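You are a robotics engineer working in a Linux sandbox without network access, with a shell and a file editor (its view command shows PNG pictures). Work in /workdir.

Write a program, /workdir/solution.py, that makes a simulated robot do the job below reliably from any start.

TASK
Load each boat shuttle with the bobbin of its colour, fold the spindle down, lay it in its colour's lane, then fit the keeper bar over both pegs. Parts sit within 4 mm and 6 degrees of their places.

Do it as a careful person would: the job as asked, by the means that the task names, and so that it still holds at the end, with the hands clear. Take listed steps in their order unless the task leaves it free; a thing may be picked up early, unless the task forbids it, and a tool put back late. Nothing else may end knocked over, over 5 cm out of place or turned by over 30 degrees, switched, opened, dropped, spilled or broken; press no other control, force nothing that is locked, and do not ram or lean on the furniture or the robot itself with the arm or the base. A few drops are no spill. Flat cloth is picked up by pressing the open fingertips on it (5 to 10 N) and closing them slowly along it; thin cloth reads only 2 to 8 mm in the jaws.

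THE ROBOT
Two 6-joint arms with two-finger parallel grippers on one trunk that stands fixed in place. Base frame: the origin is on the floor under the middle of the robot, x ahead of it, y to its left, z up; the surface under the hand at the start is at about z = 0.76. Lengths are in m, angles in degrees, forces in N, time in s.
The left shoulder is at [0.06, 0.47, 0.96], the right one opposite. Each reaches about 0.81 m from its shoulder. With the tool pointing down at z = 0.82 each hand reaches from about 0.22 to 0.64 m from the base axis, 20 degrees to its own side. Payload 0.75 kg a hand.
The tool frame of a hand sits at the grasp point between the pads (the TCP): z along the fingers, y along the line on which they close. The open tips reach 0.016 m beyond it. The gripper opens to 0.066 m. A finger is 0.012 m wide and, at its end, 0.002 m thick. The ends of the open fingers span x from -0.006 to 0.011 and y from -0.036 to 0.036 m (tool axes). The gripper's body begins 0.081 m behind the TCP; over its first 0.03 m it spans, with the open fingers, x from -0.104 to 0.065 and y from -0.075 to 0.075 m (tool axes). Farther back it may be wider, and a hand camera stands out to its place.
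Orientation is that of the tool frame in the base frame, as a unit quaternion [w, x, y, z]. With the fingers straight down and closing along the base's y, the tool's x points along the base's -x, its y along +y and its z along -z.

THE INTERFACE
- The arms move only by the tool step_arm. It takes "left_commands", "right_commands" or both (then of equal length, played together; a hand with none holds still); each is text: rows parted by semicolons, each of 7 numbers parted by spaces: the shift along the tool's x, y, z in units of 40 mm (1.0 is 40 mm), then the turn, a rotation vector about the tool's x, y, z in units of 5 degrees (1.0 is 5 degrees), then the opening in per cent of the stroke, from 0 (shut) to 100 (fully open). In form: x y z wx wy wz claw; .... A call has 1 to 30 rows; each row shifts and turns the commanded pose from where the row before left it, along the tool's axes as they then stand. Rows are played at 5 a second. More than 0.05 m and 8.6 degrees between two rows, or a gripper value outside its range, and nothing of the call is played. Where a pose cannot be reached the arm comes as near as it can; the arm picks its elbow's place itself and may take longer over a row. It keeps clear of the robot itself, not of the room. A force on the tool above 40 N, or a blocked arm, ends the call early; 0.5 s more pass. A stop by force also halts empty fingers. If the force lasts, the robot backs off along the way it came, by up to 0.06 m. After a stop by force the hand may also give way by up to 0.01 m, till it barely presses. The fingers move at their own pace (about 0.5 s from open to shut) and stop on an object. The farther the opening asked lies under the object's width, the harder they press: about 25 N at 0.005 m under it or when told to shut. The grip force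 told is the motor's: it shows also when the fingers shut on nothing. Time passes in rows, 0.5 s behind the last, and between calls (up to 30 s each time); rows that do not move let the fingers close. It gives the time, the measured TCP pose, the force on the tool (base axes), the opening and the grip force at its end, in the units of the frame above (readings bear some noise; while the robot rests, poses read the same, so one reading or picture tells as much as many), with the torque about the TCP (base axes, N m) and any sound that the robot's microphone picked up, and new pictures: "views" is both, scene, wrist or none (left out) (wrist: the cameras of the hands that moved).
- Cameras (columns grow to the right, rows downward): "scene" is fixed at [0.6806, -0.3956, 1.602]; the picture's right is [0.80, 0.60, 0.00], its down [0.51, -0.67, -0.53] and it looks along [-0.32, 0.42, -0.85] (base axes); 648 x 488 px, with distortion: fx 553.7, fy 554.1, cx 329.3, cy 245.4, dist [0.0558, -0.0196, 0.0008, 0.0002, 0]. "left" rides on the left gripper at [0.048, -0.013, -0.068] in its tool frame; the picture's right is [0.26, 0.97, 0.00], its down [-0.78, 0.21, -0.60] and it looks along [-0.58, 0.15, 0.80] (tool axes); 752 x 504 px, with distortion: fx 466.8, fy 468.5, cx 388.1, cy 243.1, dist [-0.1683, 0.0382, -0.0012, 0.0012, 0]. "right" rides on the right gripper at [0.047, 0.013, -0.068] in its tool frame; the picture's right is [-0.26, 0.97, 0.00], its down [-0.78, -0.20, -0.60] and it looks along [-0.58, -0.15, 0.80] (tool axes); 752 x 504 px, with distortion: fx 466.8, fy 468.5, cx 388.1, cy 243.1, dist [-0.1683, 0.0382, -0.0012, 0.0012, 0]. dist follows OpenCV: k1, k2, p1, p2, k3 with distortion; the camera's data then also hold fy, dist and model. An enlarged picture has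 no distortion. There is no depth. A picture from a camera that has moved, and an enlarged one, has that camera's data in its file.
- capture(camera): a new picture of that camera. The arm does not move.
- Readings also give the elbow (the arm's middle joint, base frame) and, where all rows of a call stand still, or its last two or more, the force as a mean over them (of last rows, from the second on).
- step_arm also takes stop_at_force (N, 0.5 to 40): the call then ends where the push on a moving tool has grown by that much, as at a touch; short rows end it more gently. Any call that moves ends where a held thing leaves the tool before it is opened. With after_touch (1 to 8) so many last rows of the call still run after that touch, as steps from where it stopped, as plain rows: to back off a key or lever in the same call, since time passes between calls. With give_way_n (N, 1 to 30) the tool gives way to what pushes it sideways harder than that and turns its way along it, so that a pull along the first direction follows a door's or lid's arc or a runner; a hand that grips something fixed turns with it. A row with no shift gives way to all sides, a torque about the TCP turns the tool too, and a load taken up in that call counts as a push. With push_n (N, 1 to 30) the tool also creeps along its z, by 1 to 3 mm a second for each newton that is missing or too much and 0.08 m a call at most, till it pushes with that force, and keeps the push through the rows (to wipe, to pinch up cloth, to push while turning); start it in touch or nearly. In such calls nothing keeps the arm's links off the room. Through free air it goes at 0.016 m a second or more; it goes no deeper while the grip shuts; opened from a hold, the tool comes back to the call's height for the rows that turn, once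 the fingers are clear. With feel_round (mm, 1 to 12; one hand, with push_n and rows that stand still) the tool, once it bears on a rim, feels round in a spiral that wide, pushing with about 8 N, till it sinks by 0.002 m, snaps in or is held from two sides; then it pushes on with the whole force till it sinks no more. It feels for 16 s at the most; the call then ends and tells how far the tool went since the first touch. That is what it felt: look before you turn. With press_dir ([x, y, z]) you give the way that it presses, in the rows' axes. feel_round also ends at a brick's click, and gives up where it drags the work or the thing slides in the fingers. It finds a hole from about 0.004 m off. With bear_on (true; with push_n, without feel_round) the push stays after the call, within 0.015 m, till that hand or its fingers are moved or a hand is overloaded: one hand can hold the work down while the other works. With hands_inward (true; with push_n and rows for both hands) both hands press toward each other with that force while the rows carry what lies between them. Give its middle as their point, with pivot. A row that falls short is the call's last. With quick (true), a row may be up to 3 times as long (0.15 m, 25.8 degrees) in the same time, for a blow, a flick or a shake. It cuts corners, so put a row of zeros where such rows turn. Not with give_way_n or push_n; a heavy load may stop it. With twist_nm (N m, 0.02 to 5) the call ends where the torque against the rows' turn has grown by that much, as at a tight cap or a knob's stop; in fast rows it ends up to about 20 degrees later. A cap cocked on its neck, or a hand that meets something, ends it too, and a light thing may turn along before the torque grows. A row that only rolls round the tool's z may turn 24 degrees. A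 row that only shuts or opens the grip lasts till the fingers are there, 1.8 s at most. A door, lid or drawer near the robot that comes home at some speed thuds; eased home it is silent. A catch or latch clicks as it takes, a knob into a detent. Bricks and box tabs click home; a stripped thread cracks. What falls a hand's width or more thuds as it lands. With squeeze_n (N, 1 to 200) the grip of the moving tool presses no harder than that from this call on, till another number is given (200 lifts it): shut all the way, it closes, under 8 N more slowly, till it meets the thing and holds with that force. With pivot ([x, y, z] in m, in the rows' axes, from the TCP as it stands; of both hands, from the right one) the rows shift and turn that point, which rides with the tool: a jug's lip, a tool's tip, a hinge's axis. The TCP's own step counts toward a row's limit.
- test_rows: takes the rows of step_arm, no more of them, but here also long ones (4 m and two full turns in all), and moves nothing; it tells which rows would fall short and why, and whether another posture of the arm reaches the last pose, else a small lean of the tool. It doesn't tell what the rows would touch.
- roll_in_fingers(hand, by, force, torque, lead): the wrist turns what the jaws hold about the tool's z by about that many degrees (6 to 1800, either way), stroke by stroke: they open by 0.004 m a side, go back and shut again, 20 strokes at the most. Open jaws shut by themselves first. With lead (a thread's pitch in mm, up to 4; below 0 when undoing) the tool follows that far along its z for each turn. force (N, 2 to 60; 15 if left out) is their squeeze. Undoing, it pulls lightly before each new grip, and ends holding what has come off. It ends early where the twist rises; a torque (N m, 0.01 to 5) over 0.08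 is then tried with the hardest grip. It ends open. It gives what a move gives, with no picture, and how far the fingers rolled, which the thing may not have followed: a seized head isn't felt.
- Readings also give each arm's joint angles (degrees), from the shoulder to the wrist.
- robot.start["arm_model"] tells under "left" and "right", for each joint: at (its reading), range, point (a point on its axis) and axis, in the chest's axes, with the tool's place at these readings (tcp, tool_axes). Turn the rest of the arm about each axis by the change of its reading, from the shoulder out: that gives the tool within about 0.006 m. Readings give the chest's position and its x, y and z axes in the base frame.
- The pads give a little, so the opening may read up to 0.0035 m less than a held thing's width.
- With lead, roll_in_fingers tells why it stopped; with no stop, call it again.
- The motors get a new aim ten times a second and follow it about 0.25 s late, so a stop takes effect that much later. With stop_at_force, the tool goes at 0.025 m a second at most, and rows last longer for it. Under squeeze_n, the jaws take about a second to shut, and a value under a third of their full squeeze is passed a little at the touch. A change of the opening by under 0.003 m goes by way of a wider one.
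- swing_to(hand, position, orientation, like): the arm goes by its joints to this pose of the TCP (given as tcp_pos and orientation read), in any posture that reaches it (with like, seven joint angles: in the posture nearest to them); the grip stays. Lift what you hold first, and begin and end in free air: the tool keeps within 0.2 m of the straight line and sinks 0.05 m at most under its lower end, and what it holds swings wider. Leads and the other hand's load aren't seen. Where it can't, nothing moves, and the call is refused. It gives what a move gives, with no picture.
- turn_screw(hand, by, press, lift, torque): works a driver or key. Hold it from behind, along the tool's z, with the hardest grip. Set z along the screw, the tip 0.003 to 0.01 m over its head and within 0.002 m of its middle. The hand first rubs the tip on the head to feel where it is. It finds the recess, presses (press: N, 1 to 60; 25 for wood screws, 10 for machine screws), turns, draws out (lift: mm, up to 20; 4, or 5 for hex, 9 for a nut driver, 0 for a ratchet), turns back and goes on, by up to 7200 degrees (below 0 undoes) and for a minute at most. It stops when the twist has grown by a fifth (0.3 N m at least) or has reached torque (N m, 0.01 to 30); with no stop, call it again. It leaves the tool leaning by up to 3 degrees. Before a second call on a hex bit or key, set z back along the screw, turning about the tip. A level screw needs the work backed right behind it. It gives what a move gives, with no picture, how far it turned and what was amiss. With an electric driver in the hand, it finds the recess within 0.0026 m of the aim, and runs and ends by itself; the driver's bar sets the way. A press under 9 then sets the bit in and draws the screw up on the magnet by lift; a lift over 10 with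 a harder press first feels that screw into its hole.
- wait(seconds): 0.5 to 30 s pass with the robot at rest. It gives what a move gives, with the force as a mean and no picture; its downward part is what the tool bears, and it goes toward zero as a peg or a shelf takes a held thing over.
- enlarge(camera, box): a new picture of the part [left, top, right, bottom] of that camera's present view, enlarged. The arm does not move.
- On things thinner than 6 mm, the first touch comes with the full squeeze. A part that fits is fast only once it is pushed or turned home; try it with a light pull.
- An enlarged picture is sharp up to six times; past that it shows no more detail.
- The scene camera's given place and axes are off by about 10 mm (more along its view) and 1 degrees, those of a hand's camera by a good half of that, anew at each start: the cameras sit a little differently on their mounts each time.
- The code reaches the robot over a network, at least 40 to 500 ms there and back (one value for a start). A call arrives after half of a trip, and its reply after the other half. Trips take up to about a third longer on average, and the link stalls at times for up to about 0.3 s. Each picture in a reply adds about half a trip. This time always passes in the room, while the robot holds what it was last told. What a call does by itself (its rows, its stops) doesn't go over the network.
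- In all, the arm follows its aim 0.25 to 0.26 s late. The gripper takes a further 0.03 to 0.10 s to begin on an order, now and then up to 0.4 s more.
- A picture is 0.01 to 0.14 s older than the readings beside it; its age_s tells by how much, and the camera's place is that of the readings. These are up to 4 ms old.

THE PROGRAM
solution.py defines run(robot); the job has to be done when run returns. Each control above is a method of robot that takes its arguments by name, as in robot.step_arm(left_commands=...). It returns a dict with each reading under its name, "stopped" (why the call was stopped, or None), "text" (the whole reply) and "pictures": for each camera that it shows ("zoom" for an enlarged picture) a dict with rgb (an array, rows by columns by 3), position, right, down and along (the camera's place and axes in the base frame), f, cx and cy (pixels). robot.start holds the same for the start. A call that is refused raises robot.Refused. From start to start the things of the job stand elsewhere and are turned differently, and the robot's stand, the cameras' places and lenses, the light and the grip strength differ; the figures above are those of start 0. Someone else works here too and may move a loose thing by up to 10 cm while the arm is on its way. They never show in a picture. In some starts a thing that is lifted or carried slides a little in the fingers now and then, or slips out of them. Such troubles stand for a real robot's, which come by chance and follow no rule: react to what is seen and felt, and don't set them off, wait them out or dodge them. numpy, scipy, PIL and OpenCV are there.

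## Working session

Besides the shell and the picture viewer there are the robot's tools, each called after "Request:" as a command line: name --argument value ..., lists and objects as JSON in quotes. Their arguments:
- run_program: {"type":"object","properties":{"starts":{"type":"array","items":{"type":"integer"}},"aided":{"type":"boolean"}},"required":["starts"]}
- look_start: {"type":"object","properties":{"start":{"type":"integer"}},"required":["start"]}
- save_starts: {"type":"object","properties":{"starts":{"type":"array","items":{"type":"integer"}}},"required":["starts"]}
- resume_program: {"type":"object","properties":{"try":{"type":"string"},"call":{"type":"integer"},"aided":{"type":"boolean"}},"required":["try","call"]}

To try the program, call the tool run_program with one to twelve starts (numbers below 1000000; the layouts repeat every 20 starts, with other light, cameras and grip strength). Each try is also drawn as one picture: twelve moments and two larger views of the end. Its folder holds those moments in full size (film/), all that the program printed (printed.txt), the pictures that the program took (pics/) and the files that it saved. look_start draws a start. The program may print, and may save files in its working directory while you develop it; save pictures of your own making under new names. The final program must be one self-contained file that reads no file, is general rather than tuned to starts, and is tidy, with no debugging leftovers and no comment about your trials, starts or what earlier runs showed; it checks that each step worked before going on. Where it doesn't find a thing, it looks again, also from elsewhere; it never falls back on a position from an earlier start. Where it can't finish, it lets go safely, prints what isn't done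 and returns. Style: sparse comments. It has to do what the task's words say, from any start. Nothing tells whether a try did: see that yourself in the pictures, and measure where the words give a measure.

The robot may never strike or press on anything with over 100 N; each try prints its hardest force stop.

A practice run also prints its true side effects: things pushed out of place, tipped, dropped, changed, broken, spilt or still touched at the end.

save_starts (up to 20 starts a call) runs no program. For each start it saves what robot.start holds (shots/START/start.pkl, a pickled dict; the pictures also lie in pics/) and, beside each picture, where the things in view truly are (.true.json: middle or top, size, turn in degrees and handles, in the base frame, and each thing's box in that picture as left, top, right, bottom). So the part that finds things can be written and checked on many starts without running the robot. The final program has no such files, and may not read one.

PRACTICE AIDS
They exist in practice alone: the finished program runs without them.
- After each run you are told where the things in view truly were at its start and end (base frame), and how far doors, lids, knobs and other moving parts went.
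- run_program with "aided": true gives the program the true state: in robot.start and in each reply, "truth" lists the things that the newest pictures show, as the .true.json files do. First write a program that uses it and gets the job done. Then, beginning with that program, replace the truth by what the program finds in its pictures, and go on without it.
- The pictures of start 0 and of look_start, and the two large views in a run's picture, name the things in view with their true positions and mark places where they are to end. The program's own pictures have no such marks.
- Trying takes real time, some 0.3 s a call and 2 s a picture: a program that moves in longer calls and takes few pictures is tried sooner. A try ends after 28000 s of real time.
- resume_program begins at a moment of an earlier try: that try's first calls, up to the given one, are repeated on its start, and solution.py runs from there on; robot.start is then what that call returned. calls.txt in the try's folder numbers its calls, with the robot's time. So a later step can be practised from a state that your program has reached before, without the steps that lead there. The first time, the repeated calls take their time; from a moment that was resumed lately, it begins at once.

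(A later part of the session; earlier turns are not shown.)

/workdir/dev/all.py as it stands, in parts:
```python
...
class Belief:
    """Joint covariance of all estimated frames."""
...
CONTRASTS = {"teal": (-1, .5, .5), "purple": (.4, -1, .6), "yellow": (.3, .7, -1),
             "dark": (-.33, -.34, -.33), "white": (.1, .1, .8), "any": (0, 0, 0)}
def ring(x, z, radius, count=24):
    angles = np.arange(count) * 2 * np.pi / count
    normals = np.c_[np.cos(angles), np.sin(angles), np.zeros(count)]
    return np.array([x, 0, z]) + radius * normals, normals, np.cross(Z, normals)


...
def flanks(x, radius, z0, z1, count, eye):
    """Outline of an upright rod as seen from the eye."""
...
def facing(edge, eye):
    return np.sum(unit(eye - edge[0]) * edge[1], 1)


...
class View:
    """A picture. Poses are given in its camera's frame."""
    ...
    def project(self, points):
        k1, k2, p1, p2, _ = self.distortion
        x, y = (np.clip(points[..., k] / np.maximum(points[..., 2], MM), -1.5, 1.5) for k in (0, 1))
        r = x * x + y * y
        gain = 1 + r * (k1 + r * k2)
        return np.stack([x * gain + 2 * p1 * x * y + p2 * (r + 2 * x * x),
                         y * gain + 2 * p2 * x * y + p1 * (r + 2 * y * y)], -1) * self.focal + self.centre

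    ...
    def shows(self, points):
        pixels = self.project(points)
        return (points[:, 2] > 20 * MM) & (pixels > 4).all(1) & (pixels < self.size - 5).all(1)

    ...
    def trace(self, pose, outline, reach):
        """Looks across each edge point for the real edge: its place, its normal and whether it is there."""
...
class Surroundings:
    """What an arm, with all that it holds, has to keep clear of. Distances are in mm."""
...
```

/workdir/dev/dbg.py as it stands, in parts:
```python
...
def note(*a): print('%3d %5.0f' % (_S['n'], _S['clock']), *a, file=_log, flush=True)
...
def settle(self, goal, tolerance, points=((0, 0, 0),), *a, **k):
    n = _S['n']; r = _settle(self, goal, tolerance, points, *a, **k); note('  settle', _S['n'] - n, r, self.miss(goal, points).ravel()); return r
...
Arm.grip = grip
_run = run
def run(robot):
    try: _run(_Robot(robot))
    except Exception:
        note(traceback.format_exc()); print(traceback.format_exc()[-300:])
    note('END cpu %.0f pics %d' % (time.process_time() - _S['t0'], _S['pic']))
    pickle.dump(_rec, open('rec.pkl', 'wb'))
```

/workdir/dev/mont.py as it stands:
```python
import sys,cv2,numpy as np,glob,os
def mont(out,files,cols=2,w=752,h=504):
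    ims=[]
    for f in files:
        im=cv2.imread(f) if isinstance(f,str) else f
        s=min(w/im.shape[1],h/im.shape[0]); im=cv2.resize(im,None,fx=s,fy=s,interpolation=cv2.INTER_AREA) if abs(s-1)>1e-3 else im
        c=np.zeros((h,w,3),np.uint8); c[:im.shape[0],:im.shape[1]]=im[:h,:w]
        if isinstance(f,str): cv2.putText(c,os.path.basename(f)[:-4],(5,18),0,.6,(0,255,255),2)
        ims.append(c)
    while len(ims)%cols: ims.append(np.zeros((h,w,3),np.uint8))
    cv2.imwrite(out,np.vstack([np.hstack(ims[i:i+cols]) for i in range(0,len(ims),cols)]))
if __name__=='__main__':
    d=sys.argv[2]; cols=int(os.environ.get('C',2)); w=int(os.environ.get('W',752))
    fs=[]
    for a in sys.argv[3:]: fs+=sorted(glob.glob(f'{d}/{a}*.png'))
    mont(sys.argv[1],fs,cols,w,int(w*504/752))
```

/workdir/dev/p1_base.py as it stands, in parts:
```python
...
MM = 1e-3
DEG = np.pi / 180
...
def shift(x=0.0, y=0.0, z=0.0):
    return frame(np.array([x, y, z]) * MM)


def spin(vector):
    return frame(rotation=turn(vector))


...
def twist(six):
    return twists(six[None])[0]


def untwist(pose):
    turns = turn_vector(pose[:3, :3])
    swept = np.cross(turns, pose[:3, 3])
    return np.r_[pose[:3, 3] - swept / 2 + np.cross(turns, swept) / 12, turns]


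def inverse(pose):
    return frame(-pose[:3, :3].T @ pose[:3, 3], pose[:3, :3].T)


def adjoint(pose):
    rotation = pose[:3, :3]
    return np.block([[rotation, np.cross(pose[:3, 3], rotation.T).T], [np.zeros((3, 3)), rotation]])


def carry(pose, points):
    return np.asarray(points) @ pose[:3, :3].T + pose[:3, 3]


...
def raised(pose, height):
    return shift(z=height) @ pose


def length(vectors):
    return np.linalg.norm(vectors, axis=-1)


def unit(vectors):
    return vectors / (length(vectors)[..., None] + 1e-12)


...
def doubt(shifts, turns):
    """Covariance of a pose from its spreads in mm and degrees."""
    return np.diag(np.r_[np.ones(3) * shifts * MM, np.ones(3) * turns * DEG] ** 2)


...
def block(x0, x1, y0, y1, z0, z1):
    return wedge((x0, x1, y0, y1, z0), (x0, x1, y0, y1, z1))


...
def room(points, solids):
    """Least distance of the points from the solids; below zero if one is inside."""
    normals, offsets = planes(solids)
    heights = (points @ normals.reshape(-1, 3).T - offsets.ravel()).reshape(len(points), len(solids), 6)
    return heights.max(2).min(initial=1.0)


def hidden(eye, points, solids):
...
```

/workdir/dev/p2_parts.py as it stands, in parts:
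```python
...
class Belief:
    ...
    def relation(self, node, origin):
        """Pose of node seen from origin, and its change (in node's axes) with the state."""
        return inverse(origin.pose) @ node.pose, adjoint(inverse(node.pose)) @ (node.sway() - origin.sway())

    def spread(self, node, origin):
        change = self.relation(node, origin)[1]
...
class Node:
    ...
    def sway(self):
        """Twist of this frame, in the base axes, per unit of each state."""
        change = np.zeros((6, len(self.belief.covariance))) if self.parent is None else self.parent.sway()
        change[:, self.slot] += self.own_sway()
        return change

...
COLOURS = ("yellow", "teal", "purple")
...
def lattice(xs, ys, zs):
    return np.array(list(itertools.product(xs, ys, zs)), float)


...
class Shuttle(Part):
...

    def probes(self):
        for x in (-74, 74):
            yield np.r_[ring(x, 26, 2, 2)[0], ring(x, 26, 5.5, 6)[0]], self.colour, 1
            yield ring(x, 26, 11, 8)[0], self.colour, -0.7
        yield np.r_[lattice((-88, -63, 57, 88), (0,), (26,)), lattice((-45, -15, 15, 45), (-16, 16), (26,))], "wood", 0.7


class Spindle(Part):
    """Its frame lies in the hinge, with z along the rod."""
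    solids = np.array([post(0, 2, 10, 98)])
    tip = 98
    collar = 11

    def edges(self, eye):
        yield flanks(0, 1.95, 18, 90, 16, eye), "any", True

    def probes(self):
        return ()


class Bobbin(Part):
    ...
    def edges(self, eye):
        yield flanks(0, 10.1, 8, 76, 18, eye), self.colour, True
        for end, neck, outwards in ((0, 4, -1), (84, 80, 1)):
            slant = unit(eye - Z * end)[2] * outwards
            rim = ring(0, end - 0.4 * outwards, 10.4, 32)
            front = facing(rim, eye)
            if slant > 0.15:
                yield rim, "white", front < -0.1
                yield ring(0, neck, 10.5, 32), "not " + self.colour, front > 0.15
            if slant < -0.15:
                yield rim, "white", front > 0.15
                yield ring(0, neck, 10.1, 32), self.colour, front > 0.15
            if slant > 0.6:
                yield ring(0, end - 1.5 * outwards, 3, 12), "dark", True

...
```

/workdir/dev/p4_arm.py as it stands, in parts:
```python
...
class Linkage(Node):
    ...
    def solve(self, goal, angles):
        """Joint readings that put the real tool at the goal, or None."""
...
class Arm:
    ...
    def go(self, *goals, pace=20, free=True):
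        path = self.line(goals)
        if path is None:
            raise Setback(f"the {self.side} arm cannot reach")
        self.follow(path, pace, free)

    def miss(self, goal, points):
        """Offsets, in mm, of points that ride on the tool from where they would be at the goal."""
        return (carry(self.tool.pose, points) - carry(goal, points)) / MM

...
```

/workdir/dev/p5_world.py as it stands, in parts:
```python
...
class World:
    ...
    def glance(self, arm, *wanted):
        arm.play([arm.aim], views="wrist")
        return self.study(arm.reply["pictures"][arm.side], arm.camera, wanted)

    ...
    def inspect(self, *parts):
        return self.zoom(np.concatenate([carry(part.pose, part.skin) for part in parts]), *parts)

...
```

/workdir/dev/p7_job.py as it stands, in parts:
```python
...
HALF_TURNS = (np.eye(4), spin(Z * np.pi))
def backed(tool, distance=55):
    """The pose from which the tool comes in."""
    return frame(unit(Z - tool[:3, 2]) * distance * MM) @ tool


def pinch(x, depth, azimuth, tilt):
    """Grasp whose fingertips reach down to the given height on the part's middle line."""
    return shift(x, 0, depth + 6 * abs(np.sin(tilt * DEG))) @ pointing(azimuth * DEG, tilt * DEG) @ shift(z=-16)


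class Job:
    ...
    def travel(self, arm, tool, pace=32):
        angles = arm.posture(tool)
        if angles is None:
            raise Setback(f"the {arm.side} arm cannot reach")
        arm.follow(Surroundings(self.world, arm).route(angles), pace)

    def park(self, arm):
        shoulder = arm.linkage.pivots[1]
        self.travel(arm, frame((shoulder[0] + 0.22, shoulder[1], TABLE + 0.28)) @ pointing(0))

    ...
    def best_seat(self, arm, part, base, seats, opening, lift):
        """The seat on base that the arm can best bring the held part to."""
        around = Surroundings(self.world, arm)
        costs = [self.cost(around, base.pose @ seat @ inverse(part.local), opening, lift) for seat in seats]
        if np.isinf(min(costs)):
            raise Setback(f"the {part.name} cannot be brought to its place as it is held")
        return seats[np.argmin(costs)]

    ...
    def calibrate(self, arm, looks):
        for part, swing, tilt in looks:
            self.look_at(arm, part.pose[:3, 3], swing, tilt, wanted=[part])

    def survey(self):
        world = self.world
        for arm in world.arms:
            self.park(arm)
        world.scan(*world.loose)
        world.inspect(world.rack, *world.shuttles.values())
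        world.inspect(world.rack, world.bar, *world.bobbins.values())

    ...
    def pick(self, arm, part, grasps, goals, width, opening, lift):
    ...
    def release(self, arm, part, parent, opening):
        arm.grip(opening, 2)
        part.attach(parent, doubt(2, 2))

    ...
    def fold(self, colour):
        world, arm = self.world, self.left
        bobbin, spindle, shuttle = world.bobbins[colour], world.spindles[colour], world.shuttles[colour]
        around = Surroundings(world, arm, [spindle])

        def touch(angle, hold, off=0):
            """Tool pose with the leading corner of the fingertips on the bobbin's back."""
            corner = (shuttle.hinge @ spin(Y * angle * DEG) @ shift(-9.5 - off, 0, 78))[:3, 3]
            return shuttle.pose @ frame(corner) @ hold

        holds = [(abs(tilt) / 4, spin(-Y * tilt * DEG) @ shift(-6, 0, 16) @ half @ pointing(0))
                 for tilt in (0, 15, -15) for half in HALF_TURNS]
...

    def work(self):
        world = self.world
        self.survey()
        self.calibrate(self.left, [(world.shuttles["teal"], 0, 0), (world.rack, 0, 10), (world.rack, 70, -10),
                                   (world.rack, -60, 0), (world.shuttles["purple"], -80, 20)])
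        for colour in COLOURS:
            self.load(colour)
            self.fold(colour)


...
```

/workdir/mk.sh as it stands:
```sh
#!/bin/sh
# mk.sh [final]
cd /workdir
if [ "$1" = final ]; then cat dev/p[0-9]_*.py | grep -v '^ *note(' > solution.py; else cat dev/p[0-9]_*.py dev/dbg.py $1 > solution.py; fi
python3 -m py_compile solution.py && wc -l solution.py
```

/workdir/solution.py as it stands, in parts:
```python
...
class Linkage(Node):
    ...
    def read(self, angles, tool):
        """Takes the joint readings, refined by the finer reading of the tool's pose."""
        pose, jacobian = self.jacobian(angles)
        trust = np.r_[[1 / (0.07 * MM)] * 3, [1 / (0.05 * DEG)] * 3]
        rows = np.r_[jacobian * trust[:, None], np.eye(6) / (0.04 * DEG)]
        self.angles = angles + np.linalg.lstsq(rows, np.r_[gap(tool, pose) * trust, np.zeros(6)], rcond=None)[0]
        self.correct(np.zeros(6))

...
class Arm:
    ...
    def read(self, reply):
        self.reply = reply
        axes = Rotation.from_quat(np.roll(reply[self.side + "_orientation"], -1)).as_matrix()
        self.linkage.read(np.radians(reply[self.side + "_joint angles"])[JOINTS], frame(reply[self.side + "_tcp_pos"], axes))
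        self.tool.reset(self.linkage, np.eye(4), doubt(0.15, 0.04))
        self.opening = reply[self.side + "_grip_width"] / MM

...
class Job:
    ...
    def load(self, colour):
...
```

Request:
run_program --starts '[0]' --aided true

```text
start 0: the program ran to its end; ended at 77 s after 41 calls; force stops 0; side effects: none; picture: runs/006_start0/film.png
truly, at the start (base frame, m): shuttle rack middle [0.405, 0.104, 0.789], turned -89.0 degrees; purple boat shuttle middle [0.414, 0.349, 0.773], turned -175.0 degrees; purple weft bobbin middle [0.468, -0.06, 0.814], turned -90.0 degrees; yellow boat shuttle middle [0.419, 0.411, 0.773], turned 179.0 degrees; yellow weft bobbin middle [0.348, -0.06, 0.814], turned -90.0 degrees; teal boat shuttle middle [0.423, 0.25, 0.773], turned 179.0 degrees; teal weft bobbin middle [0.408, -0.06, 0.814], turned -90.0 degrees; keeper bar middle [0.41, -0.236, 0.767], turned -87.0 degrees; teal shuttle spindle middle [0.475, 0.25, 0.805], turned to 90.0 degrees (shut 0.0, open 90.0); peg board middle [0.408, -0.06, 0.778], turned -90.0 degrees; purple shuttle spindle middle [0.466, 0.353, 0.805], turned to 90.0 degrees (shut 0.0, open 90.0); yarn scale tare button middle [0.594, 0.205, 0.781], slid to -0.0 (shut 0.0, open 0.002); yellow shuttle spindle middle [0.471, 0.41, 0.805], turned to 90.0 degrees (shut 0.0, open 90.0); yarn scale middle [0.68, 0.26, 0.771], turned -90.0 degrees
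truly, at the end (base frame, m): shuttle rack middle [0.405, 0.104, 0.789], turned -89.0 degrees; purple boat shuttle middle [0.414, 0.349, 0.773], turned -175.0 degrees; purple weft bobbin middle [0.468, -0.06, 0.814], turned -90.0 degrees; yellow boat shuttle middle [0.419, 0.409, 0.773], turned 178.0 degrees; yellow weft bobbin middle [0.471, 0.407, 0.83], turned -64.0 degrees; teal boat shuttle middle [0.423, 0.25, 0.773], turned 179.0 degrees; teal weft bobbin middle [0.408, -0.06, 0.814], turned -90.0 degrees; keeper bar middle [0.41, -0.236, 0.767], turned -87.0 degrees; yellow shuttle spindle middle [0.471, 0.406, 0.805], turned to 90.0 degrees (shut 0.0, open 90.0); purple shuttle spindle middle [0.466, 0.353, 0.805], turned to 90.0 degrees (shut 0.0, open 90.0); teal shuttle spindle middle [0.475, 0.25, 0.805], turned to 90.0 degrees (shut 0.0, open 90.0); yarn scale tare button middle [0.594, 0.205, 0.781], slid to -0.0 (shut 0.0, open 0.002); yarn scale middle [0.68, 0.26, 0.771], turned -90.0 degrees; taut yarn hank middle [0.626, -0.55, 0.813], turned -90.0 degrees; marker pen middle [0.85, 0.23, 0.771], turned -80.0 degrees
truly, parts that move: teal shuttle spindle turns from 0 (shut) to 90 (open) degrees: 90 at the start, 90 to 90 on the way, 90 at the end; purple shuttle spindle turns from 0 (shut) to 90 (open) degrees: 90 at the start, 90 to 90 on the way, 90 at the end; yarn scale tare button slides from 0 (shut) to 2 (open) mm: -0 at the start, -0 to -0 on the way, -0 at the end; yellow shuttle spindle turns from 0 (shut) to 90 (open) degrees: 90 at the start, 89.3 to 90 on the way, 90 at the end
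   self.fold(colour)
    ~~~~~~~~~^^^^^^^^
  File "solution.py", line 1197, in g
    try: return f(self, *a, **k)
                ~^^^^^^^^^^^^^^^
  File "solution.py", line 1107, in fold
    raise Setback(f"the {spindle.name} is out of reach")
<run_path>.Setback: the yellow spindle is out of reach
```

```bash
cd /workdir && wc -l dev/p[0-9]_*.py; cut -c1-260 runs/006_start0/log.txt | head -70; ls runs/006_start0 runs/006_start0/ov | tr '\n' ' '
```

```text
  170 dev/p1_base.py
  250 dev/p2_parts.py
  173 dev/p3_view.py
  204 dev/p4_arm.py
   89 dev/p5_world.py
   45 dev/p6_plan.py
  204 dev/p7_job.py
 1135 total
  0     0 work
  0     0 survey
  0     0 park left
  1     3 park right
  3     6   pic scene ra[388/397 x2 5.2mm 1.3d] yesh[126/126 x3 0.6mm 2.5d] tesh[126/126 x3 0.7mm 2.2d] push[126/126 x0 4.0mm 0.7d] ba[117/135 x1 2.8mm 0.9d] yebo[82/102 x0 0.4mm 1.4d] tebo[87/99 x0 4.7mm 0.7d] pubo[87/98 x0 2.7mm 0.4d]
  4     6   pic scene ra[373/397 x3 1.7mm 0.4d] yesh[122/122 x3 0.7mm 0.8d] tesh[124/124 x2 0.6mm 0.5d] push[124/124 x2 0.5mm 0.1d] yebo[93/102 x9 2.5mm 0.7d] tebo[92/102 x3 9.7mm 1.8d] pubo[84/93 x3 2.3mm 0.3d]
  5     6   pic scene ra[384/397 x2 0.6mm 0.2d] ba[135/135 x1 3.4mm 0.3d] tesh[124/124 x1 0.4mm 0.2d] push[42/42 x1 0.9mm 0.7d] yebo[92/102 x0 0.8mm 0.1d] tebo[89/99 x1 7.1mm 6.2d] pubo[88/98 x1 1.7mm 0.0d]
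  5     6 calibrate left
  5     6 look_at left
  7    20   pic left tesh[122/126 x1 15.0mm 1.4d] yesh[90/91 x1 3.0mm 1.1d] push[61/63 x0 0.4mm 0.6d]
  7    20 look_at left
  9    23   pic left ra[290/323 x1 2.8mm 0.1d] tesh[81/82 x4 1.8mm 0.7d] pubo[78/94 x10 5.3mm 3.7d]
  9    23 look_at left
 11    28   pic left ra[277/311 x1 3.7mm 0.7d] tesh[70/70 x1 0.6mm 0.6d]
 11    28 look_at left
 13    36   pic left ra[314/345 x1 1.1mm 0.1d] ba[25/29 x11 7.0mm 4.7d] yebo[77/93 x18 6.7mm 1.4d] tebo[76/88 x3 2.5mm 0.9d] pubo[78/94 x1 0.6mm 0.3d]
 13    36 look_at left
 13    36 load yellow
 13    36 pick left yellow bobbin
 15    41   pic left ba[85/90 x6 0.6mm 0.8d] yebo[54/68 x13 2.3mm 4.1d] tebo[46/62 x6 0.8mm 0.4d] pubo[45/57 x15 3.4mm 2.5d]
 16    41   pic scene ra[28/31 x5 0.5mm 0.6d] yebo[84/102 x7 1.5mm 0.2d] tebo[86/99 x1 2.7mm 5.7d]
 18    45   pic left ba[53/56 x5 1.1mm 1.3d] yebo[59/72 x17 0.7mm 1.2d] tebo[25/39 x8 1.4mm 0.3d]
 21    48   settle 3 True [-0.55 -0.19  0.4 ]
 22    50   grip (0, 2) -> 19.7 24.4 tilt 20 q [61. 44. 67.  4. 47. -9.]
 24    52   pic left yebo[43/56 x0 0.7mm 0.8d] tebo[45/57 x2! 2.1mm 2.7d] pubo[19/30 x4 1.6mm 1.1d]
 26    58   pic left ra[26/26 x0 1.1mm 0.3d] tesh[47/48 x6 0.9mm 0.9d] yebo[45/55 x9 1.2mm 0.3d] MISS:yellow shuttle
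 27    58   pic scene yesh[122/122 x0 0.3mm 0.2d] tesh[54/54 x1 0.7mm 0.3d] push[124/124 x0 0.5mm 0.1d] yebo[64/70 x10 0.3mm 0.9d]
 29    63   pic left tesh[46/46 x4 0.6mm 1.0d] yebo[51/56 x11 1.5mm 1.6d] MISS:yellow shuttle
 30    63   pic scene yesh[112/113 x1 0.4mm 0.3d] push[44/44 x0 0.6mm 0.1d] yebo[62/72 x8 0.6mm 0.6d]
 33    67   settle 3 True [-0.55 -0.82  1.02]
 34    68 depth 8 [[-1.05 -1.89 -0.82]] [1.0, 0.6, 3.2]
 35    70 depth 25 [[-0.5  -2.85 -0.59]] [-0.1, -0.6, 1.7]
 36    71 depth 55 [[-1.19 -3.28  0.  ]] [0.3, -0.8, 3.2]
 37    73 depth 83 [[-1.58 -3.59 -0.42]] [0.5, 0.0, 2.5]
 38    73   pic scene yesh[102/112 x1! 5.3mm 2.1d] push[111/124 x1 3.2mm 0.8d] yebo[74/84 x9 0.9mm 0.3d]
 38    73 release left yellow bobbin yellow spindle
 39    75   grip (34, 2) -> 33.4 0.1 tilt 19 q [  2.  13. 117.  22.  35. -55.]
 41    77   pic left tesh[20/20 x4 0.2mm 0.5d] push[43/43 x2 0.3mm 1.1d] yebo[50/67 x2 2.8mm 10.4d] MISS:yellow shuttle
 41    77 seat [ 0.99 -0.84 10.95]
 41    77 fold yellow
 41    77 SETBACK fold the yellow spindle is out of reach
 41    77 Traceback (most recent call last):
  File "solution.py", line 1213, in run
    try: _run(_Robot(robot))
         ~~~~^^^^^^^^^^^^^^^
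  File "solution.py", line 1135, in run
    Job(robot).work()
    ~~~~~~~~~~~~~~~^^
  File "solution.py", line 1197, in g
    try: return f(self, *a, **k)
                ~^^^^^^^^^^^^^^^
  File "solution.py", line 1131, in work
    self.fold(colour)
    ~~~~~~~~~^^^^^^^^
  File "solution.py", line 1197, in g
    try: return f(self, *a, **k)
                ~^^^^^^^^^^^^^^^
  File "solution.py", line 1107, in fold
    raise Setback(f"the {spindle.name} is out of reach")
<run_path>.Setback: the yellow spindle is out of reach

 41    77 END cpu 27 pics 17
runs/006_start0: calls.txt film film.png log.txt ov pics printed.txt rec.pkl solution.py  runs/006_start0/ov: 003_scene.jpg 004_scene.jpg 005_scene.jpg 007_left.jpg 009_left.jpg 011_left.jpg 013_left.jpg 015_left.jpg 016_scene.jpg 018_left.jpg 024_left.jpg 026_left.jpg 027_scene.jpg 029_left.jpg 030_scene.jpg 038_scene.jpg 041_left.jpg 
```

```bash
cd /workdir && sed -i "s/{a}\*.png/{a}*.[pj][np]g/" dev/mont.py && C=3 W=600 python3 dev/mont.py v/a.png runs/006_start0/ov 013 015 018 024 026 029 030 038 041
```

```text
(no output)
```

View /workdir/v/a.png

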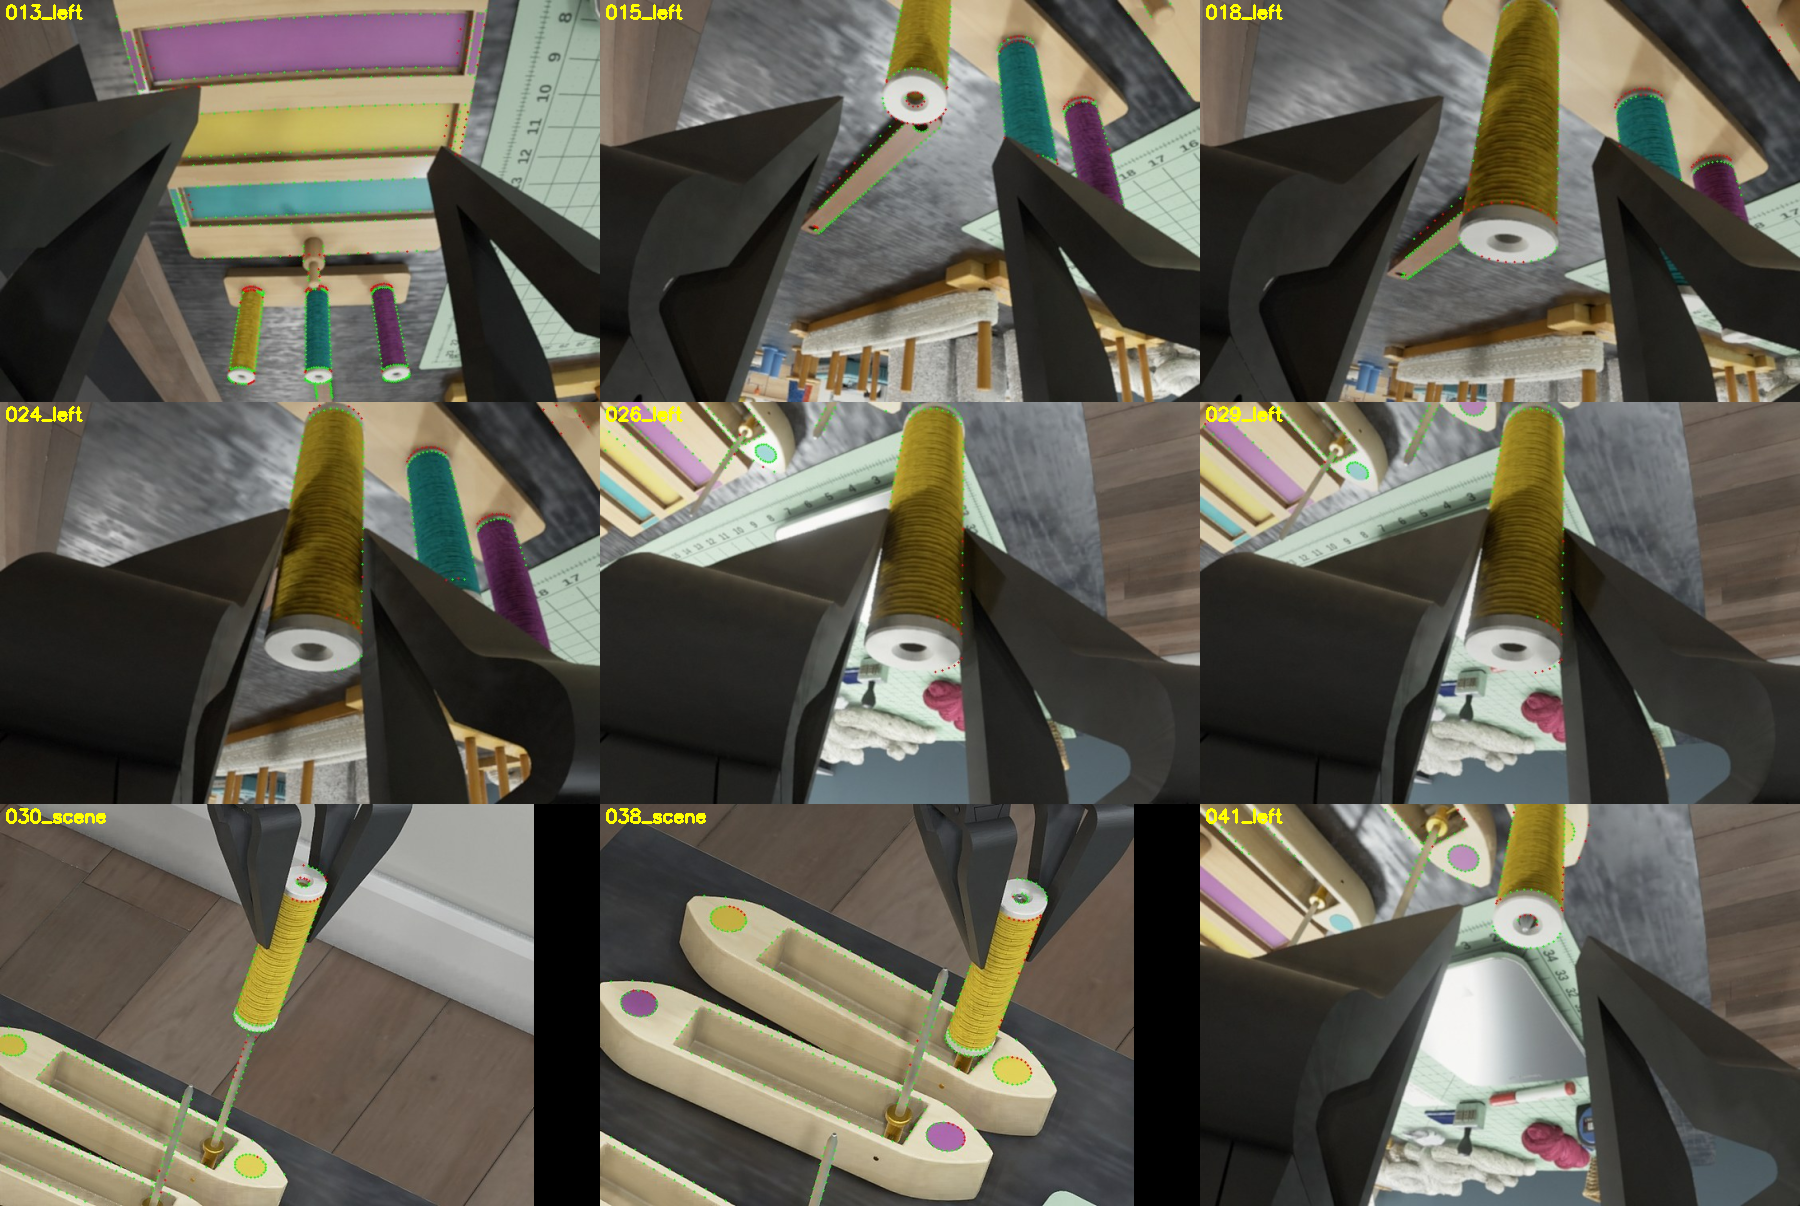

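```bash
cd /workdir && cat runs/006_start0/pics/030_zoom.json; echo; ls runs/006_start0/pics | tr '\n' ' '; cat > dev/replay.py <<'EOF'
"""replay a recorded run through the current code (valid while the call sequence is the same)"""
import sys,os,pickle,json,glob,cv2,numpy as np
os.environ.setdefault('OMP_NUM_THREADS','1')
def pictures(run,n):
    out={}
    for f in glob.glob(f'/workdir/runs/{run}/pics/{n:03d}_*.png'):
        k=os.path.basename(f)[4:-4]; j=json.load(open(f[:-4]+'.json'))
        j={a:np.array(b) if isinstance(b,list) else b for a,b in j.items()}; j['rgb']=cv2.imread(f)[:,:,::-1].copy(); out[k]=j
    return out
class Replay:
    class Refused(Exception): pass
    class End(BaseException): pass
    def __init__(s,run,upto=10**9):
        s.run=run; s.rec=pickle.load(open(f'/workdir/runs/{run}/rec.pkl','rb')); s.start=s.rec[0][2]; s.n=0; s.upto=upto
    def __getattr__(s,name):
        def call(**kw):
            s.n+=1
            if s.n>=len(s.rec) or s.n>s.upto: raise s.End('end')
            if s.rec[s.n][0]!=name or s.rec[s.n][1].get('views')!=kw.get('views'): raise s.End(f'diverged at {s.n}')
            return dict(s.rec[s.n][2],pictures=pictures(s.run,s.n))
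        return call
def program(run=None):
    g={'__name__':'sol'}; f=f'/workdir/runs/{run}/solution.py' if run else '/workdir/solution.py'
    os.makedirs('/workdir/tmp',exist_ok=True); os.chdir('/workdir/tmp'); exec(compile(open(f).read(),f,'exec'),g); return g
EOF
cat > dev/cal1.py <<'EOF'
# collect sightings from replays -> tmp/sight.pkl
from replay import *
out=[]
for run in sys.argv[1:]:
    g=program(run); W=g['World']; old=W.best_fit; R=Replay(run)
    def bf(self,view,part,guesses,spread,solids,*a,**k):
        b=old(self,view,part,guesses,spread,solids,*a,**k)
        if b is not None:
            cam=view.camera; out.append(dict(run=run,n=R.n,kind=type(part).__name__,colour=part.colour,pose=b.pose,solids=solids,cam=cam.pose,scene=cam is self.scene_camera,share=b.share))
        return b
    W.best_fit=bf
    try: g['_run'](R)
    except (Replay.End,g['Setback']) as e: print(run,R.n,e)
pickle.dump(out,open('/workdir/tmp/sight.pkl','wb')); print(len(out))
EOF
python3 dev/cal1.py 006_start0
```

```text
000_left.json 000_left.png 000_right.json 000_right.png 000_scene.json 000_scene.png 004_scene.json 004_scene.png 005_zoom.json 005_zoom.png 007_zoom.json 007_zoom.png 010_left.json 010_left.png 012_left.json 012_left.png 015_left.json 015_left.png 018_left.json 018_left.png 021_left.json 021_left.png 022_zoom.json 022_zoom.png 024_left.json 024_left.png 031_left.json 031_left.png 034_left.json 034_left.png 035_zoom.json 035_zoom.png 037_left.json 037_left.png 039_zoom.json 039_zoom.png 048_zoom.json 048_zoom.png 052_left.json 052_left.png cat: runs/006_start0/pics/030_zoom.json: No such file or directory
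Traceback (most recent call last):
  File "/workdir/dev/cal1.py", line 12, in <module>
    try: g['_run'](R)
         ~~~~~~~~~^^^
  File "/workdir/runs/006_start0/solution.py", line 1135, in run
    Job(robot).work()
    ~~~~~~~~~~~~~~~^^
  File "/workdir/runs/006_start0/solution.py", line 1197, in g
    try: return f(self, *a, **k)
                ~^^^^^^^^^^^^^^^
  File "/workdir/runs/006_start0/solution.py", line 1126, in work
    self.survey()
    ~~~~~~~~~~~^^
  File "/workdir/runs/006_start0/solution.py", line 1197, in g
    try: return f(self, *a, **k)
                ~^^^^^^^^^^^^^^^
  File "/workdir/runs/006_start0/solution.py", line 1025, in survey
    world.scan(*world.loose)
    ~~~~~~~~~~^^^^^^^^^^^^^^
  File "/workdir/runs/006_start0/solution.py", line 826, in scan
    return self.study(self.robot.capture(camera="scene")["pictures"]["scene"], self.scene_camera, wanted)
                      ~~~~~~~~~~~~~~~~~~~~~~~~~~~~~~~~~~~~~~~~~~~~~~^^^^^^^^^
KeyError: 'scene'
```

```bash
cd /workdir && head -12 runs/006_start0/calls.txt | cut -c1-150; cat runs/006_start0/pics/039_zoom.json; echo; python3 - <<'EOF'
s=open('dev/replay.py').read()
s=s.replace('''def pictures(run,n):
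    out={}
    for f in glob.glob(f'/workdir/runs/{run}/pics/{n:03d}_*.png'):
''','''import functools
@functools.lru_cache(None)
def index(run):
    rec=pickle.load(open(f'/workdir/runs/{run}/rec.pkl','rb')); fs=sorted(glob.glob(f'/workdir/runs/{run}/pics/*.png'),key=lambda f:int(os.path.basename(f).split('_')[0]))
    fs=[f for f in fs if not os.path.basename(f).startswith('000_')]
    ns=[n for n,(name,kw,r) in enumerate(rec) if name in('capture','enlarge') or kw.get('views') in('wrist','scene')]
    return dict(zip(ns,fs))
def pictures(run,n):
    out={}
    for f in [index(run)[n]] if n in index(run) else []:
''').replace("k=os.path.basename(f)[4:-4]","k=os.path.basename(f)[:-4].split('_')[1]")
open('dev/replay.py','w').write(s)
EOF
python3 dev/cal1.py 006_start0
```

```text
1 3.4 s step_arm
2 6.5 s step_arm
3 6.5 s capture
4 12.5 s enlarge
5 14.4 s enlarge
6 18.7 s step_arm
7 19.5 s step_arm
8 22.5 s step_arm
9 23.3 s step_arm
10 27.7 s step_arm
11 28.5 s step_arm
12 34.7 s step_arm
{"position": [0.6806, -0.3956, 1.602], "right": [0.7967, 0.6044, 0.0], "down": [0.5114, -0.6741, -0.5331], "along": [-0.3222, 0.4247, -0.8461], "f": 2491.5, "cx": -498.0, "cy": 902.9, "age_s": 0.089}
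006_start0 41 the yellow spindle is out of reach
66
```

```bash
cd /workdir && cat > dev/cal2.py <<'EOF'
from lib import *
import replay
from scipy.optimize import least_squares
S=[s for s in pickle.load(open('/workdir/tmp/sight.pkl','rb')) if s['kind']=='Bobbin']
class Cam:
    def __init__(s,p): s.pose=p
P=dict(yr=10.1,rr=10.4,rz=.4,nr=10.5,nz=4,fr=10.1,fz=4,br=10.4,bz=.4,hr=3,hz=1.5)
class B(Bobbin):
    def edges(self,eye):
        p=self.p; self.g=[]; e0=self.eye0
        yield flanks(0,p['yr'],8,76,18,eye),self.colour,True
        for end,o in((0,-1),(84,1)):
            slant=unit(e0-Z*end)[2]*o; front=facing(ring(0,end,10.4,32),e0)
            yield ring(0,end-p['rz']*o,p['rr'],32),'white',(front<-.1)&(slant>.15)
            yield ring(0,end-p['nz']*o,p['nr'],32),'not '+self.colour,(front>.15)&(slant>.15)
            yield ring(0,end-p['bz']*o,p['br'],32),'white',(front>.15)&(slant<-.15)
            yield ring(0,end-p['fz']*o,p['fr'],32),self.colour,(front>.15)&(slant<-.15)
            yield ring(0,end-p['hz']*o,p['hr'],12),'dark',slant>.6
names=['yarn']+['rim','neck','base','foot','hole']*2
def rows(b,pose):
    R=[];G=[];K=[]
    for n,(e,c,sh) in zip(names,b.edges(inverse(pose)[:3,3]/MM)):
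        w=np.array(CONTRASTS[c.split()[-1]])*(-1 if ' ' in c else 1); R.append(np.c_[e[0]*MM,e[1],e[2],np.tile(w,(len(e[0]),1))]); G+=[n]*len(e[0]); K.append(np.broadcast_to(sh,len(e[0])))
    return np.concatenate(R),np.array(G),np.concatenate(K)
D=[]
for s in S:
    pic=list(replay.pictures(s['run'],s['n']).values())[0]; sc=pic['f']*MM/length(s['pose'][:3,3])
    if sc<1.6: continue
    v=View(pic,Cam(s['cam']),np.array([block(0,1,0,1,0,1)])); v.tints=None; b=B(Belief(),s['colour']); b.p=P; b.eye0=inverse(s['pose'])[:3,3]/MM
    D.append([v,b,s['pose'],s['solids'],sc,s])
print(len(D)); keys=list(P); x=np.array([P[k] for k in keys],float); x0=x.copy()
for it,reach in enumerate((2,1.6,1.2,1,.8,.8,.8)):
    A=np.diag(1/np.array([.5]*len(x))**2); bb=A@(x0-x); st=[]; keep=[]
    for d in D:
        v,b,pose,so,sc,s=d; b.p=dict(zip(keys,x)); R,G,K=rows(b,pose); pts=carry(pose,R[:,:3]); K=K&v.shows(pts)&~hidden(np.zeros(3),pts,so)
        px,ac,th=v.trace(pose,np.split(R[K],4,1),max(2,reach*sc))
        def res(x,e):
            b.p=dict(zip(keys,x)); return ((px-v.project(carry(pose@twist(e),rows(b,pose)[0][K,:3])))*ac).sum(1)
        r=res(x,np.zeros(6)); Jx=np.array([(r-res(x+.01*k,np.zeros(6)))/.01 for k in np.eye(len(x))]).T; Je=np.array([(r-res(x,1e-5*k))/1e-5 for k in np.eye(6)]).T
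        w=th/(1+(r/(.25*max(2,reach*sc)))**2)/.5**2; H=Je.T@(Je*w[:,None])+np.linalg.inv(doubt(1,1)); C=Jx.T@(Je*w[:,None]); ge=Je.T@(w*r)
        A+=Jx.T@(Jx*w[:,None])-C@np.linalg.solve(H,C.T); bb+=Jx.T@(w*r)-C@np.linalg.solve(H,ge); keep.append((H,C,ge)); st.append((r/sc,G[K],th,np.abs(r)<.35*max(2,.7*sc),[s['scene']]*len(r)))
    dx=np.linalg.solve(A,bb); x=x+dx
    for d,(H,C,ge) in zip(D,keep): d[2]=d[2]@twist(np.linalg.solve(H,ge-C.T@dx))
print({k:round(float(v),2) for k,v in zip(keys,x)})
r,G,th,hit,scn=[np.concatenate(k) for k in zip(*st)]
for g in names[:6]:
    for c in(0,1):
        m=(G==g)&(scn==c); print(g,'scene' if c else 'hand',m.sum(),'there %.2f hit %.2f med %.2f mad %.2f'%(th[m].mean(),(hit&th)[m].mean(),np.median(r[m&th]),np.median(np.abs(r[m&th]))))
EOF
python3 dev/cal2.py; python3 - <<'EOF'
import cv2
from dev.mont import mont
d='/workdir/runs/006_start0/pics/'
a=cv2.imread(d+'039_zoom.png'); b=cv2.imread(d+'048_zoom.png'); c=cv2.imread(d+'052_left.png'); e=cv2.imread(d+'024_left.png')
z=lambda im,x,y,s=60:cv2.resize(im[max(0,y-s):y+s,x-s:x+s],(480,480),interpolation=cv2.INTER_CUBIC)
mont('/workdir/v/a.png',[z(a,310,270),z(b,510,120),z(b,450,290),z(c,410,150),z(e,400,60),z(e,385,290,80)],3,480,480)
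EOF
```

```text
16
{'yr': 10.18, 'rr': 10.27, 'rz': 0.24, 'nr': 10.18, 'nz': 3.54, 'fr': 10.16, 'fz': 3.8, 'br': 10.35, 'bz': -0.01, 'hr': 2.89, 'hz': 1.55}
yarn hand 287 there 0.99 hit 0.97 med -0.02 mad 0.05
yarn scene 153 there 1.00 hit 0.98 med 0.05 mad 0.05
rim hand 66 there 0.92 hit 0.82 med -0.00 mad 0.05
rim scene 55 there 1.00 hit 0.98 med -0.05 mad 0.08
neck hand 60 there 0.98 hit 0.95 med -0.00 mad 0.07
neck scene 51 there 1.00 hit 1.00 med -0.02 mad 0.07
base hand 87 there 0.71 hit 0.49 med -0.15 mad 0.21
base scene 67 there 1.00 hit 0.90 med 0.03 mad 0.05
foot hand 105 there 0.91 hit 0.75 med 0.05 mad 0.08
foot scene 67 there 1.00 hit 1.00 med -0.04 mad 0.05
hole hand 18 there 1.00 hit 1.00 med -0.06 mad 0.06
hole scene 31 there 1.00 hit 1.00 med 0.02 mad 0.05
```

View /workdir/v/a.png

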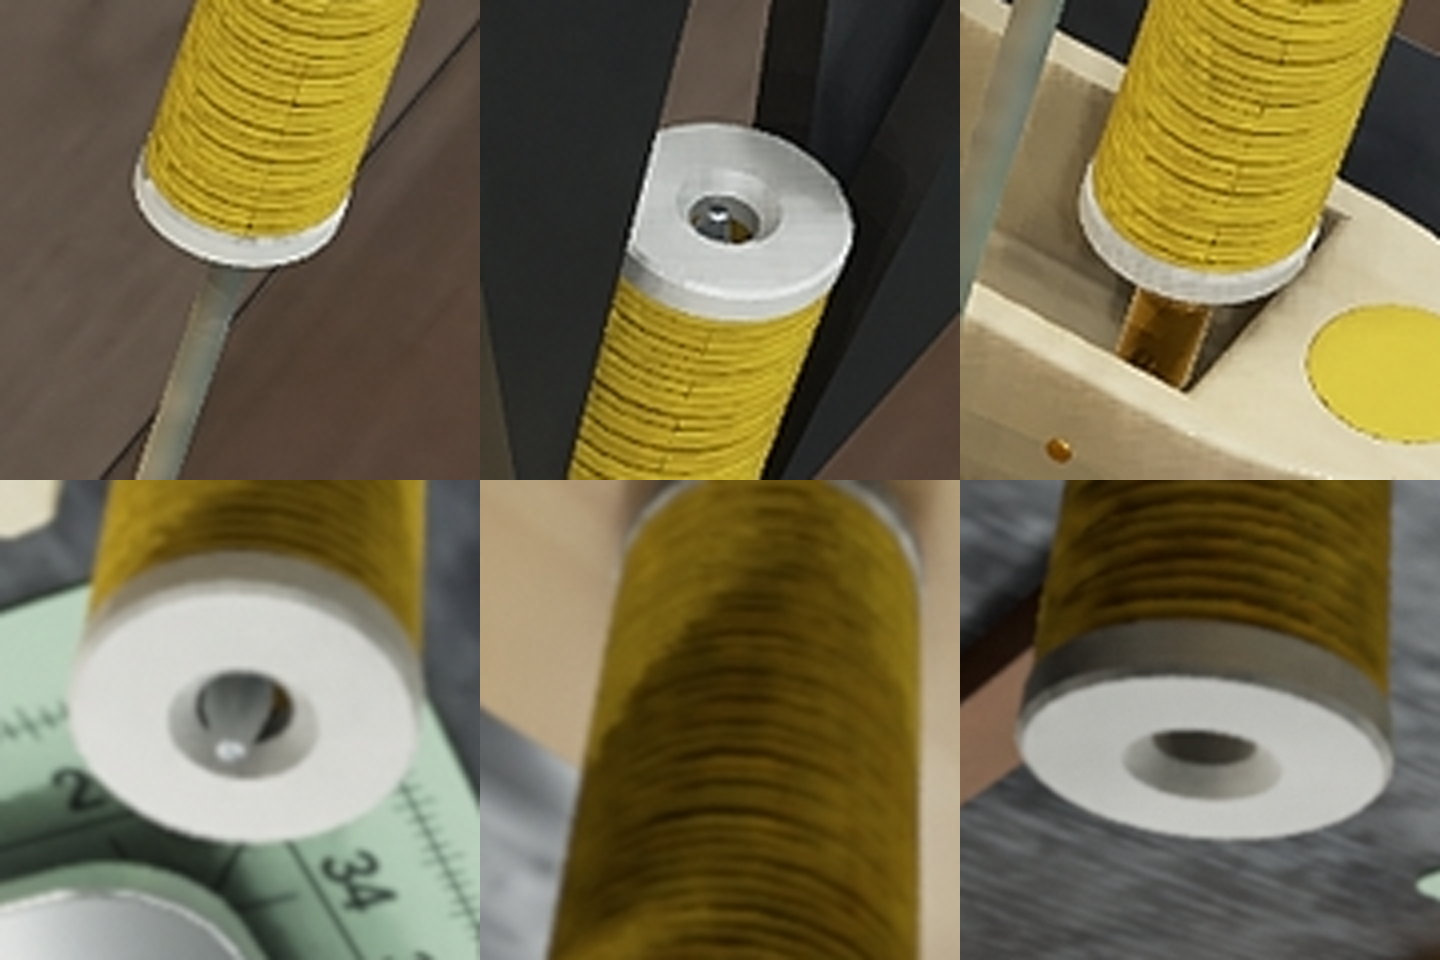

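```bash
cd /workdir && python3 - <<'EOF'
s=open('dev/p2_parts.py').read()
a=s.index('        yield flanks(0, 10.1, 8, 76'); b=s.index('    def probes(self):\n        yield lattice((7,)')
s=s[:a]+'''        yield flanks(0, 10.2, 8, 76, 18, eye), self.colour, True
        for end, outwards in ((0, -1), (84, 1)):
            slant = unit(eye - Z * end)[2] * outwards
            rim, neck = ring(0, end - 0.15 * outwards, 10.3, 32), ring(0, end - 3.65 * outwards, 10.2, 32)
            front = facing(rim, eye)
            if slant > 0.15:
                yield rim, "white", front < -0.1
                yield neck, "not " + self.colour, front > 0.15
            else:
                yield neck, self.colour, front > 0.15
            if slant > 0.6:
                yield ring(0, end - 1.55 * outwards, 2.9, 12), "dark", True

'''+s[b:]
s=s.replace("collar = 11","collar = 12")
open('dev/p2_parts.py','w').write(s)
s=open('dev/p7_job.py').read()
s=s.replace("around = Surroundings(world, arm, [spindle])","around = Surroundings(world, arm, [shuttle])")
a=s.index('    def work(self):')
s=s[:a]+'''    def lay(self, colour):
        world, arm = self.world, self.left
        shuttle, rack = world.shuttles[colour], world.rack
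        grasps = [(abs(tilt) / 3, pinch(0, 11, azimuth, tilt)) for tilt in (0, -10, 10, -20, 20, -28) for azimuth in (0, 180)]
        seats = [shift(rack.lanes[colour], 0, rack.floor) @ spin(Z * np.pi / 2) @ half for half in HALF_TURNS]
        self.pick(arm, shuttle, grasps, lambda: [rack.pose @ seat for seat in seats], 36, 48, 50)
        arm.go(raised(arm.tool.pose, 30))
        world.glance(arm, shuttle)
        seat = self.best_seat(arm, shuttle, rack, seats, 42, 50)

        def at(aside, height, lean=1):
            """With lean, one corner of the hull hangs lowest; aside is the shift towards that corner."""
            return (rack.pose @ seat @ shift(aside, aside, height) @ spin(lean * DEG * np.array([-9, 1.6, 0]))
                    @ inverse(shuttle.local))

        ends = carry(shuttle.local, np.array([(-70, 0, 0), (70, 0, 0)]) * MM)
        self.travel(arm, at(0, 45, 0))
        world.glance(arm, rack, shuttle)
        arm.go(at(-2.5, 15))
        world.glance(arm, rack, shuttle)
        world.inspect(rack, shuttle)
        arm.settle(at(-2.5, 13), 1.5, ends, tries=3)
        for stage in ((-2.5, 7), (2.5, 7), (2.5, 3, 0.3), (1, -0.5, 0)):
            arm.go(at(*stage), pace=5, free=False)
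            note("stage", stage, untwist(inverse(rack.pose @ seat) @ shuttle.pose) / np.repeat([MM, DEG], 3), arm.reply["left_contact_force"])
        world.inspect(rack, shuttle)
        note("held", untwist(inverse(rack.pose @ seat) @ shuttle.pose) / np.repeat([MM, DEG], 3))
        self.release(arm, shuttle, rack, 43)
        arm.go(raised(arm.tool.pose, 60))
        arm.claw = 100
        world.glance(arm, rack, shuttle)
        note("laid", untwist(inverse(seat) @ shuttle.local) / np.repeat([MM, DEG], 3))

    def pass_bar(self):
        world, arm = self.world, self.right
        bar, rack = world.bar, world.rack
        self.park(self.left)
        self.calibrate(arm, [(bar, 0, 0), (bar, 70, -10), (bar, -60, 15), (rack, 0, 20)])
        grasps = [(abs(tilt) / 4 + abs(x) / 10, pinch(x, 3, azimuth, tilt))
                  for x in (0, -30, 30, -60, 60) for tilt in (0, -15, 15, -28) for azimuth in (0, 180)]
        seats = [shift(x, y, 36.5) @ spin(Z * yaw * DEG) @ half for x in (-35, 0, 35) for y in (-35, 0, 35)
                 for yaw in (-45, -20, 0, 20, 45) for half in HALF_TURNS]
        seats = [seat for seat in seats if room(carry(seat, bar.skin), rack.solids) > 10 * MM]
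        self.pick(arm, bar, grasps, lambda: [rack.pose @ seat for seat in seats], 20, 40, 40)
        arm.go(raised(arm.tool.pose, 30))
        world.glance(arm, bar)
        seat = self.best_seat(arm, bar, rack, seats, 30, 40)
        self.travel(arm, raised(rack.pose @ seat @ inverse(bar.local), 30))
        world.glance(arm, rack, bar)
        world.inspect(rack, bar)
        arm.go(raised(rack.pose @ seat @ inverse(bar.local), 0.5), pace=8, free=False)
        self.release(arm, bar, None, 34)
        arm.go(backed(arm.tool.pose, 45))
        self.park(arm)
        world.inspect(rack, bar)

    def fit_bar(self):
        world, arm = self.world, self.left
        bar, rack = world.bar, world.rack
        grasps = [(abs(tilt) / 3, pinch(0, 3, azimuth, tilt)) for tilt in (0, -10, 10, -20, 20, -28) for azimuth in (0, 180)]
        seats = [shift(z=rack.shoulder) @ half for half in HALF_TURNS]
        self.pick(arm, bar, grasps, lambda: [rack.pose @ seat for seat in seats], 20, 40, 50)
        arm.go(raised(arm.tool.pose, 35))
        world.glance(arm, bar)
        seat = self.best_seat(arm, bar, rack, seats, 30, 50)

        def at(height):
            return rack.pose @ shift(z=height) @ seat @ inverse(bar.local)

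        holes = carry(bar.local, np.outer(rack.pegs, X) * MM)
        self.travel(arm, at(34))
        world.glance(arm, rack, bar)
        world.inspect(rack, bar)
        arm.go(at(25))
        world.inspect(rack, bar)
        arm.settle(at(23), 1.0, holes)
        for height in (16, 8, 0.5):
            arm.go(at(height), pace=5, free=False)
            note("height", height, arm.miss(at(height), holes).ravel(), arm.reply["left_contact_force"])
        world.inspect(rack, bar)
        self.release(arm, bar, rack, 34)
        arm.go(backed(arm.tool.pose, 55))
        world.glance(arm, rack, bar)
        self.park(arm)
        world.inspect(rack, bar)
        note("bar", untwist(inverse(seat) @ bar.local) / np.repeat([MM, DEG], 3))

    def work(self):
        world = self.world
        self.survey()
        self.calibrate(self.left, [(world.shuttles["teal"], 0, 0), (world.rack, 0, 10), (world.rack, 70, -10),
                                   (world.rack, -60, 0), (world.shuttles["purple"], -80, 20)])
        for colour in COLOURS:
            self.load(colour)
            self.fold(colour)
        for colour in ("teal", "yellow", "purple"):
            self.lay(colour)
        self.pass_bar()
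        self.fit_bar()


def run(robot):
    Job(robot).work()
'''
open('dev/p7_job.py','w').write(s)
s=open('dev/p2_parts.py').read()
s=s.replace('''        """Pose of node seen from origin, and its change (in node's axes) with the state."""
        return''','''        """Pose of node seen from origin, and its change (in node's axes) with the state."""
        if origin is None:
            return node.pose, adjoint(inverse(node.pose)) @ node.sway()
        return''')
open('dev/p2_parts.py','w').write(s)
s=open('dev/dbg.py').read()
s=s.replace("_run = run\n",'''_follow = Arm.follow; _moves = []
def follow(self, path, *a, **k):
    before = (self.angles, self.aim, self.leads.copy())
    try: _follow(self, path, *a, **k)
    finally: _moves.append((_S['n'], self.side, *before, np.array(path), self.aim, self.angles, k.get('free', a[1] if len(a) > 1 else True)))
Arm.follow = follow
_run = run
''').replace("pickle.dump(_rec, open('rec.pkl', 'wb'))","pickle.dump(_rec, open('rec.pkl', 'wb')); pickle.dump(_moves, open('moves.pkl', 'wb'))")
open('dev/dbg.py','w').write(s)
EOF
./mk.sh
```

```text
1315 solution.py
```

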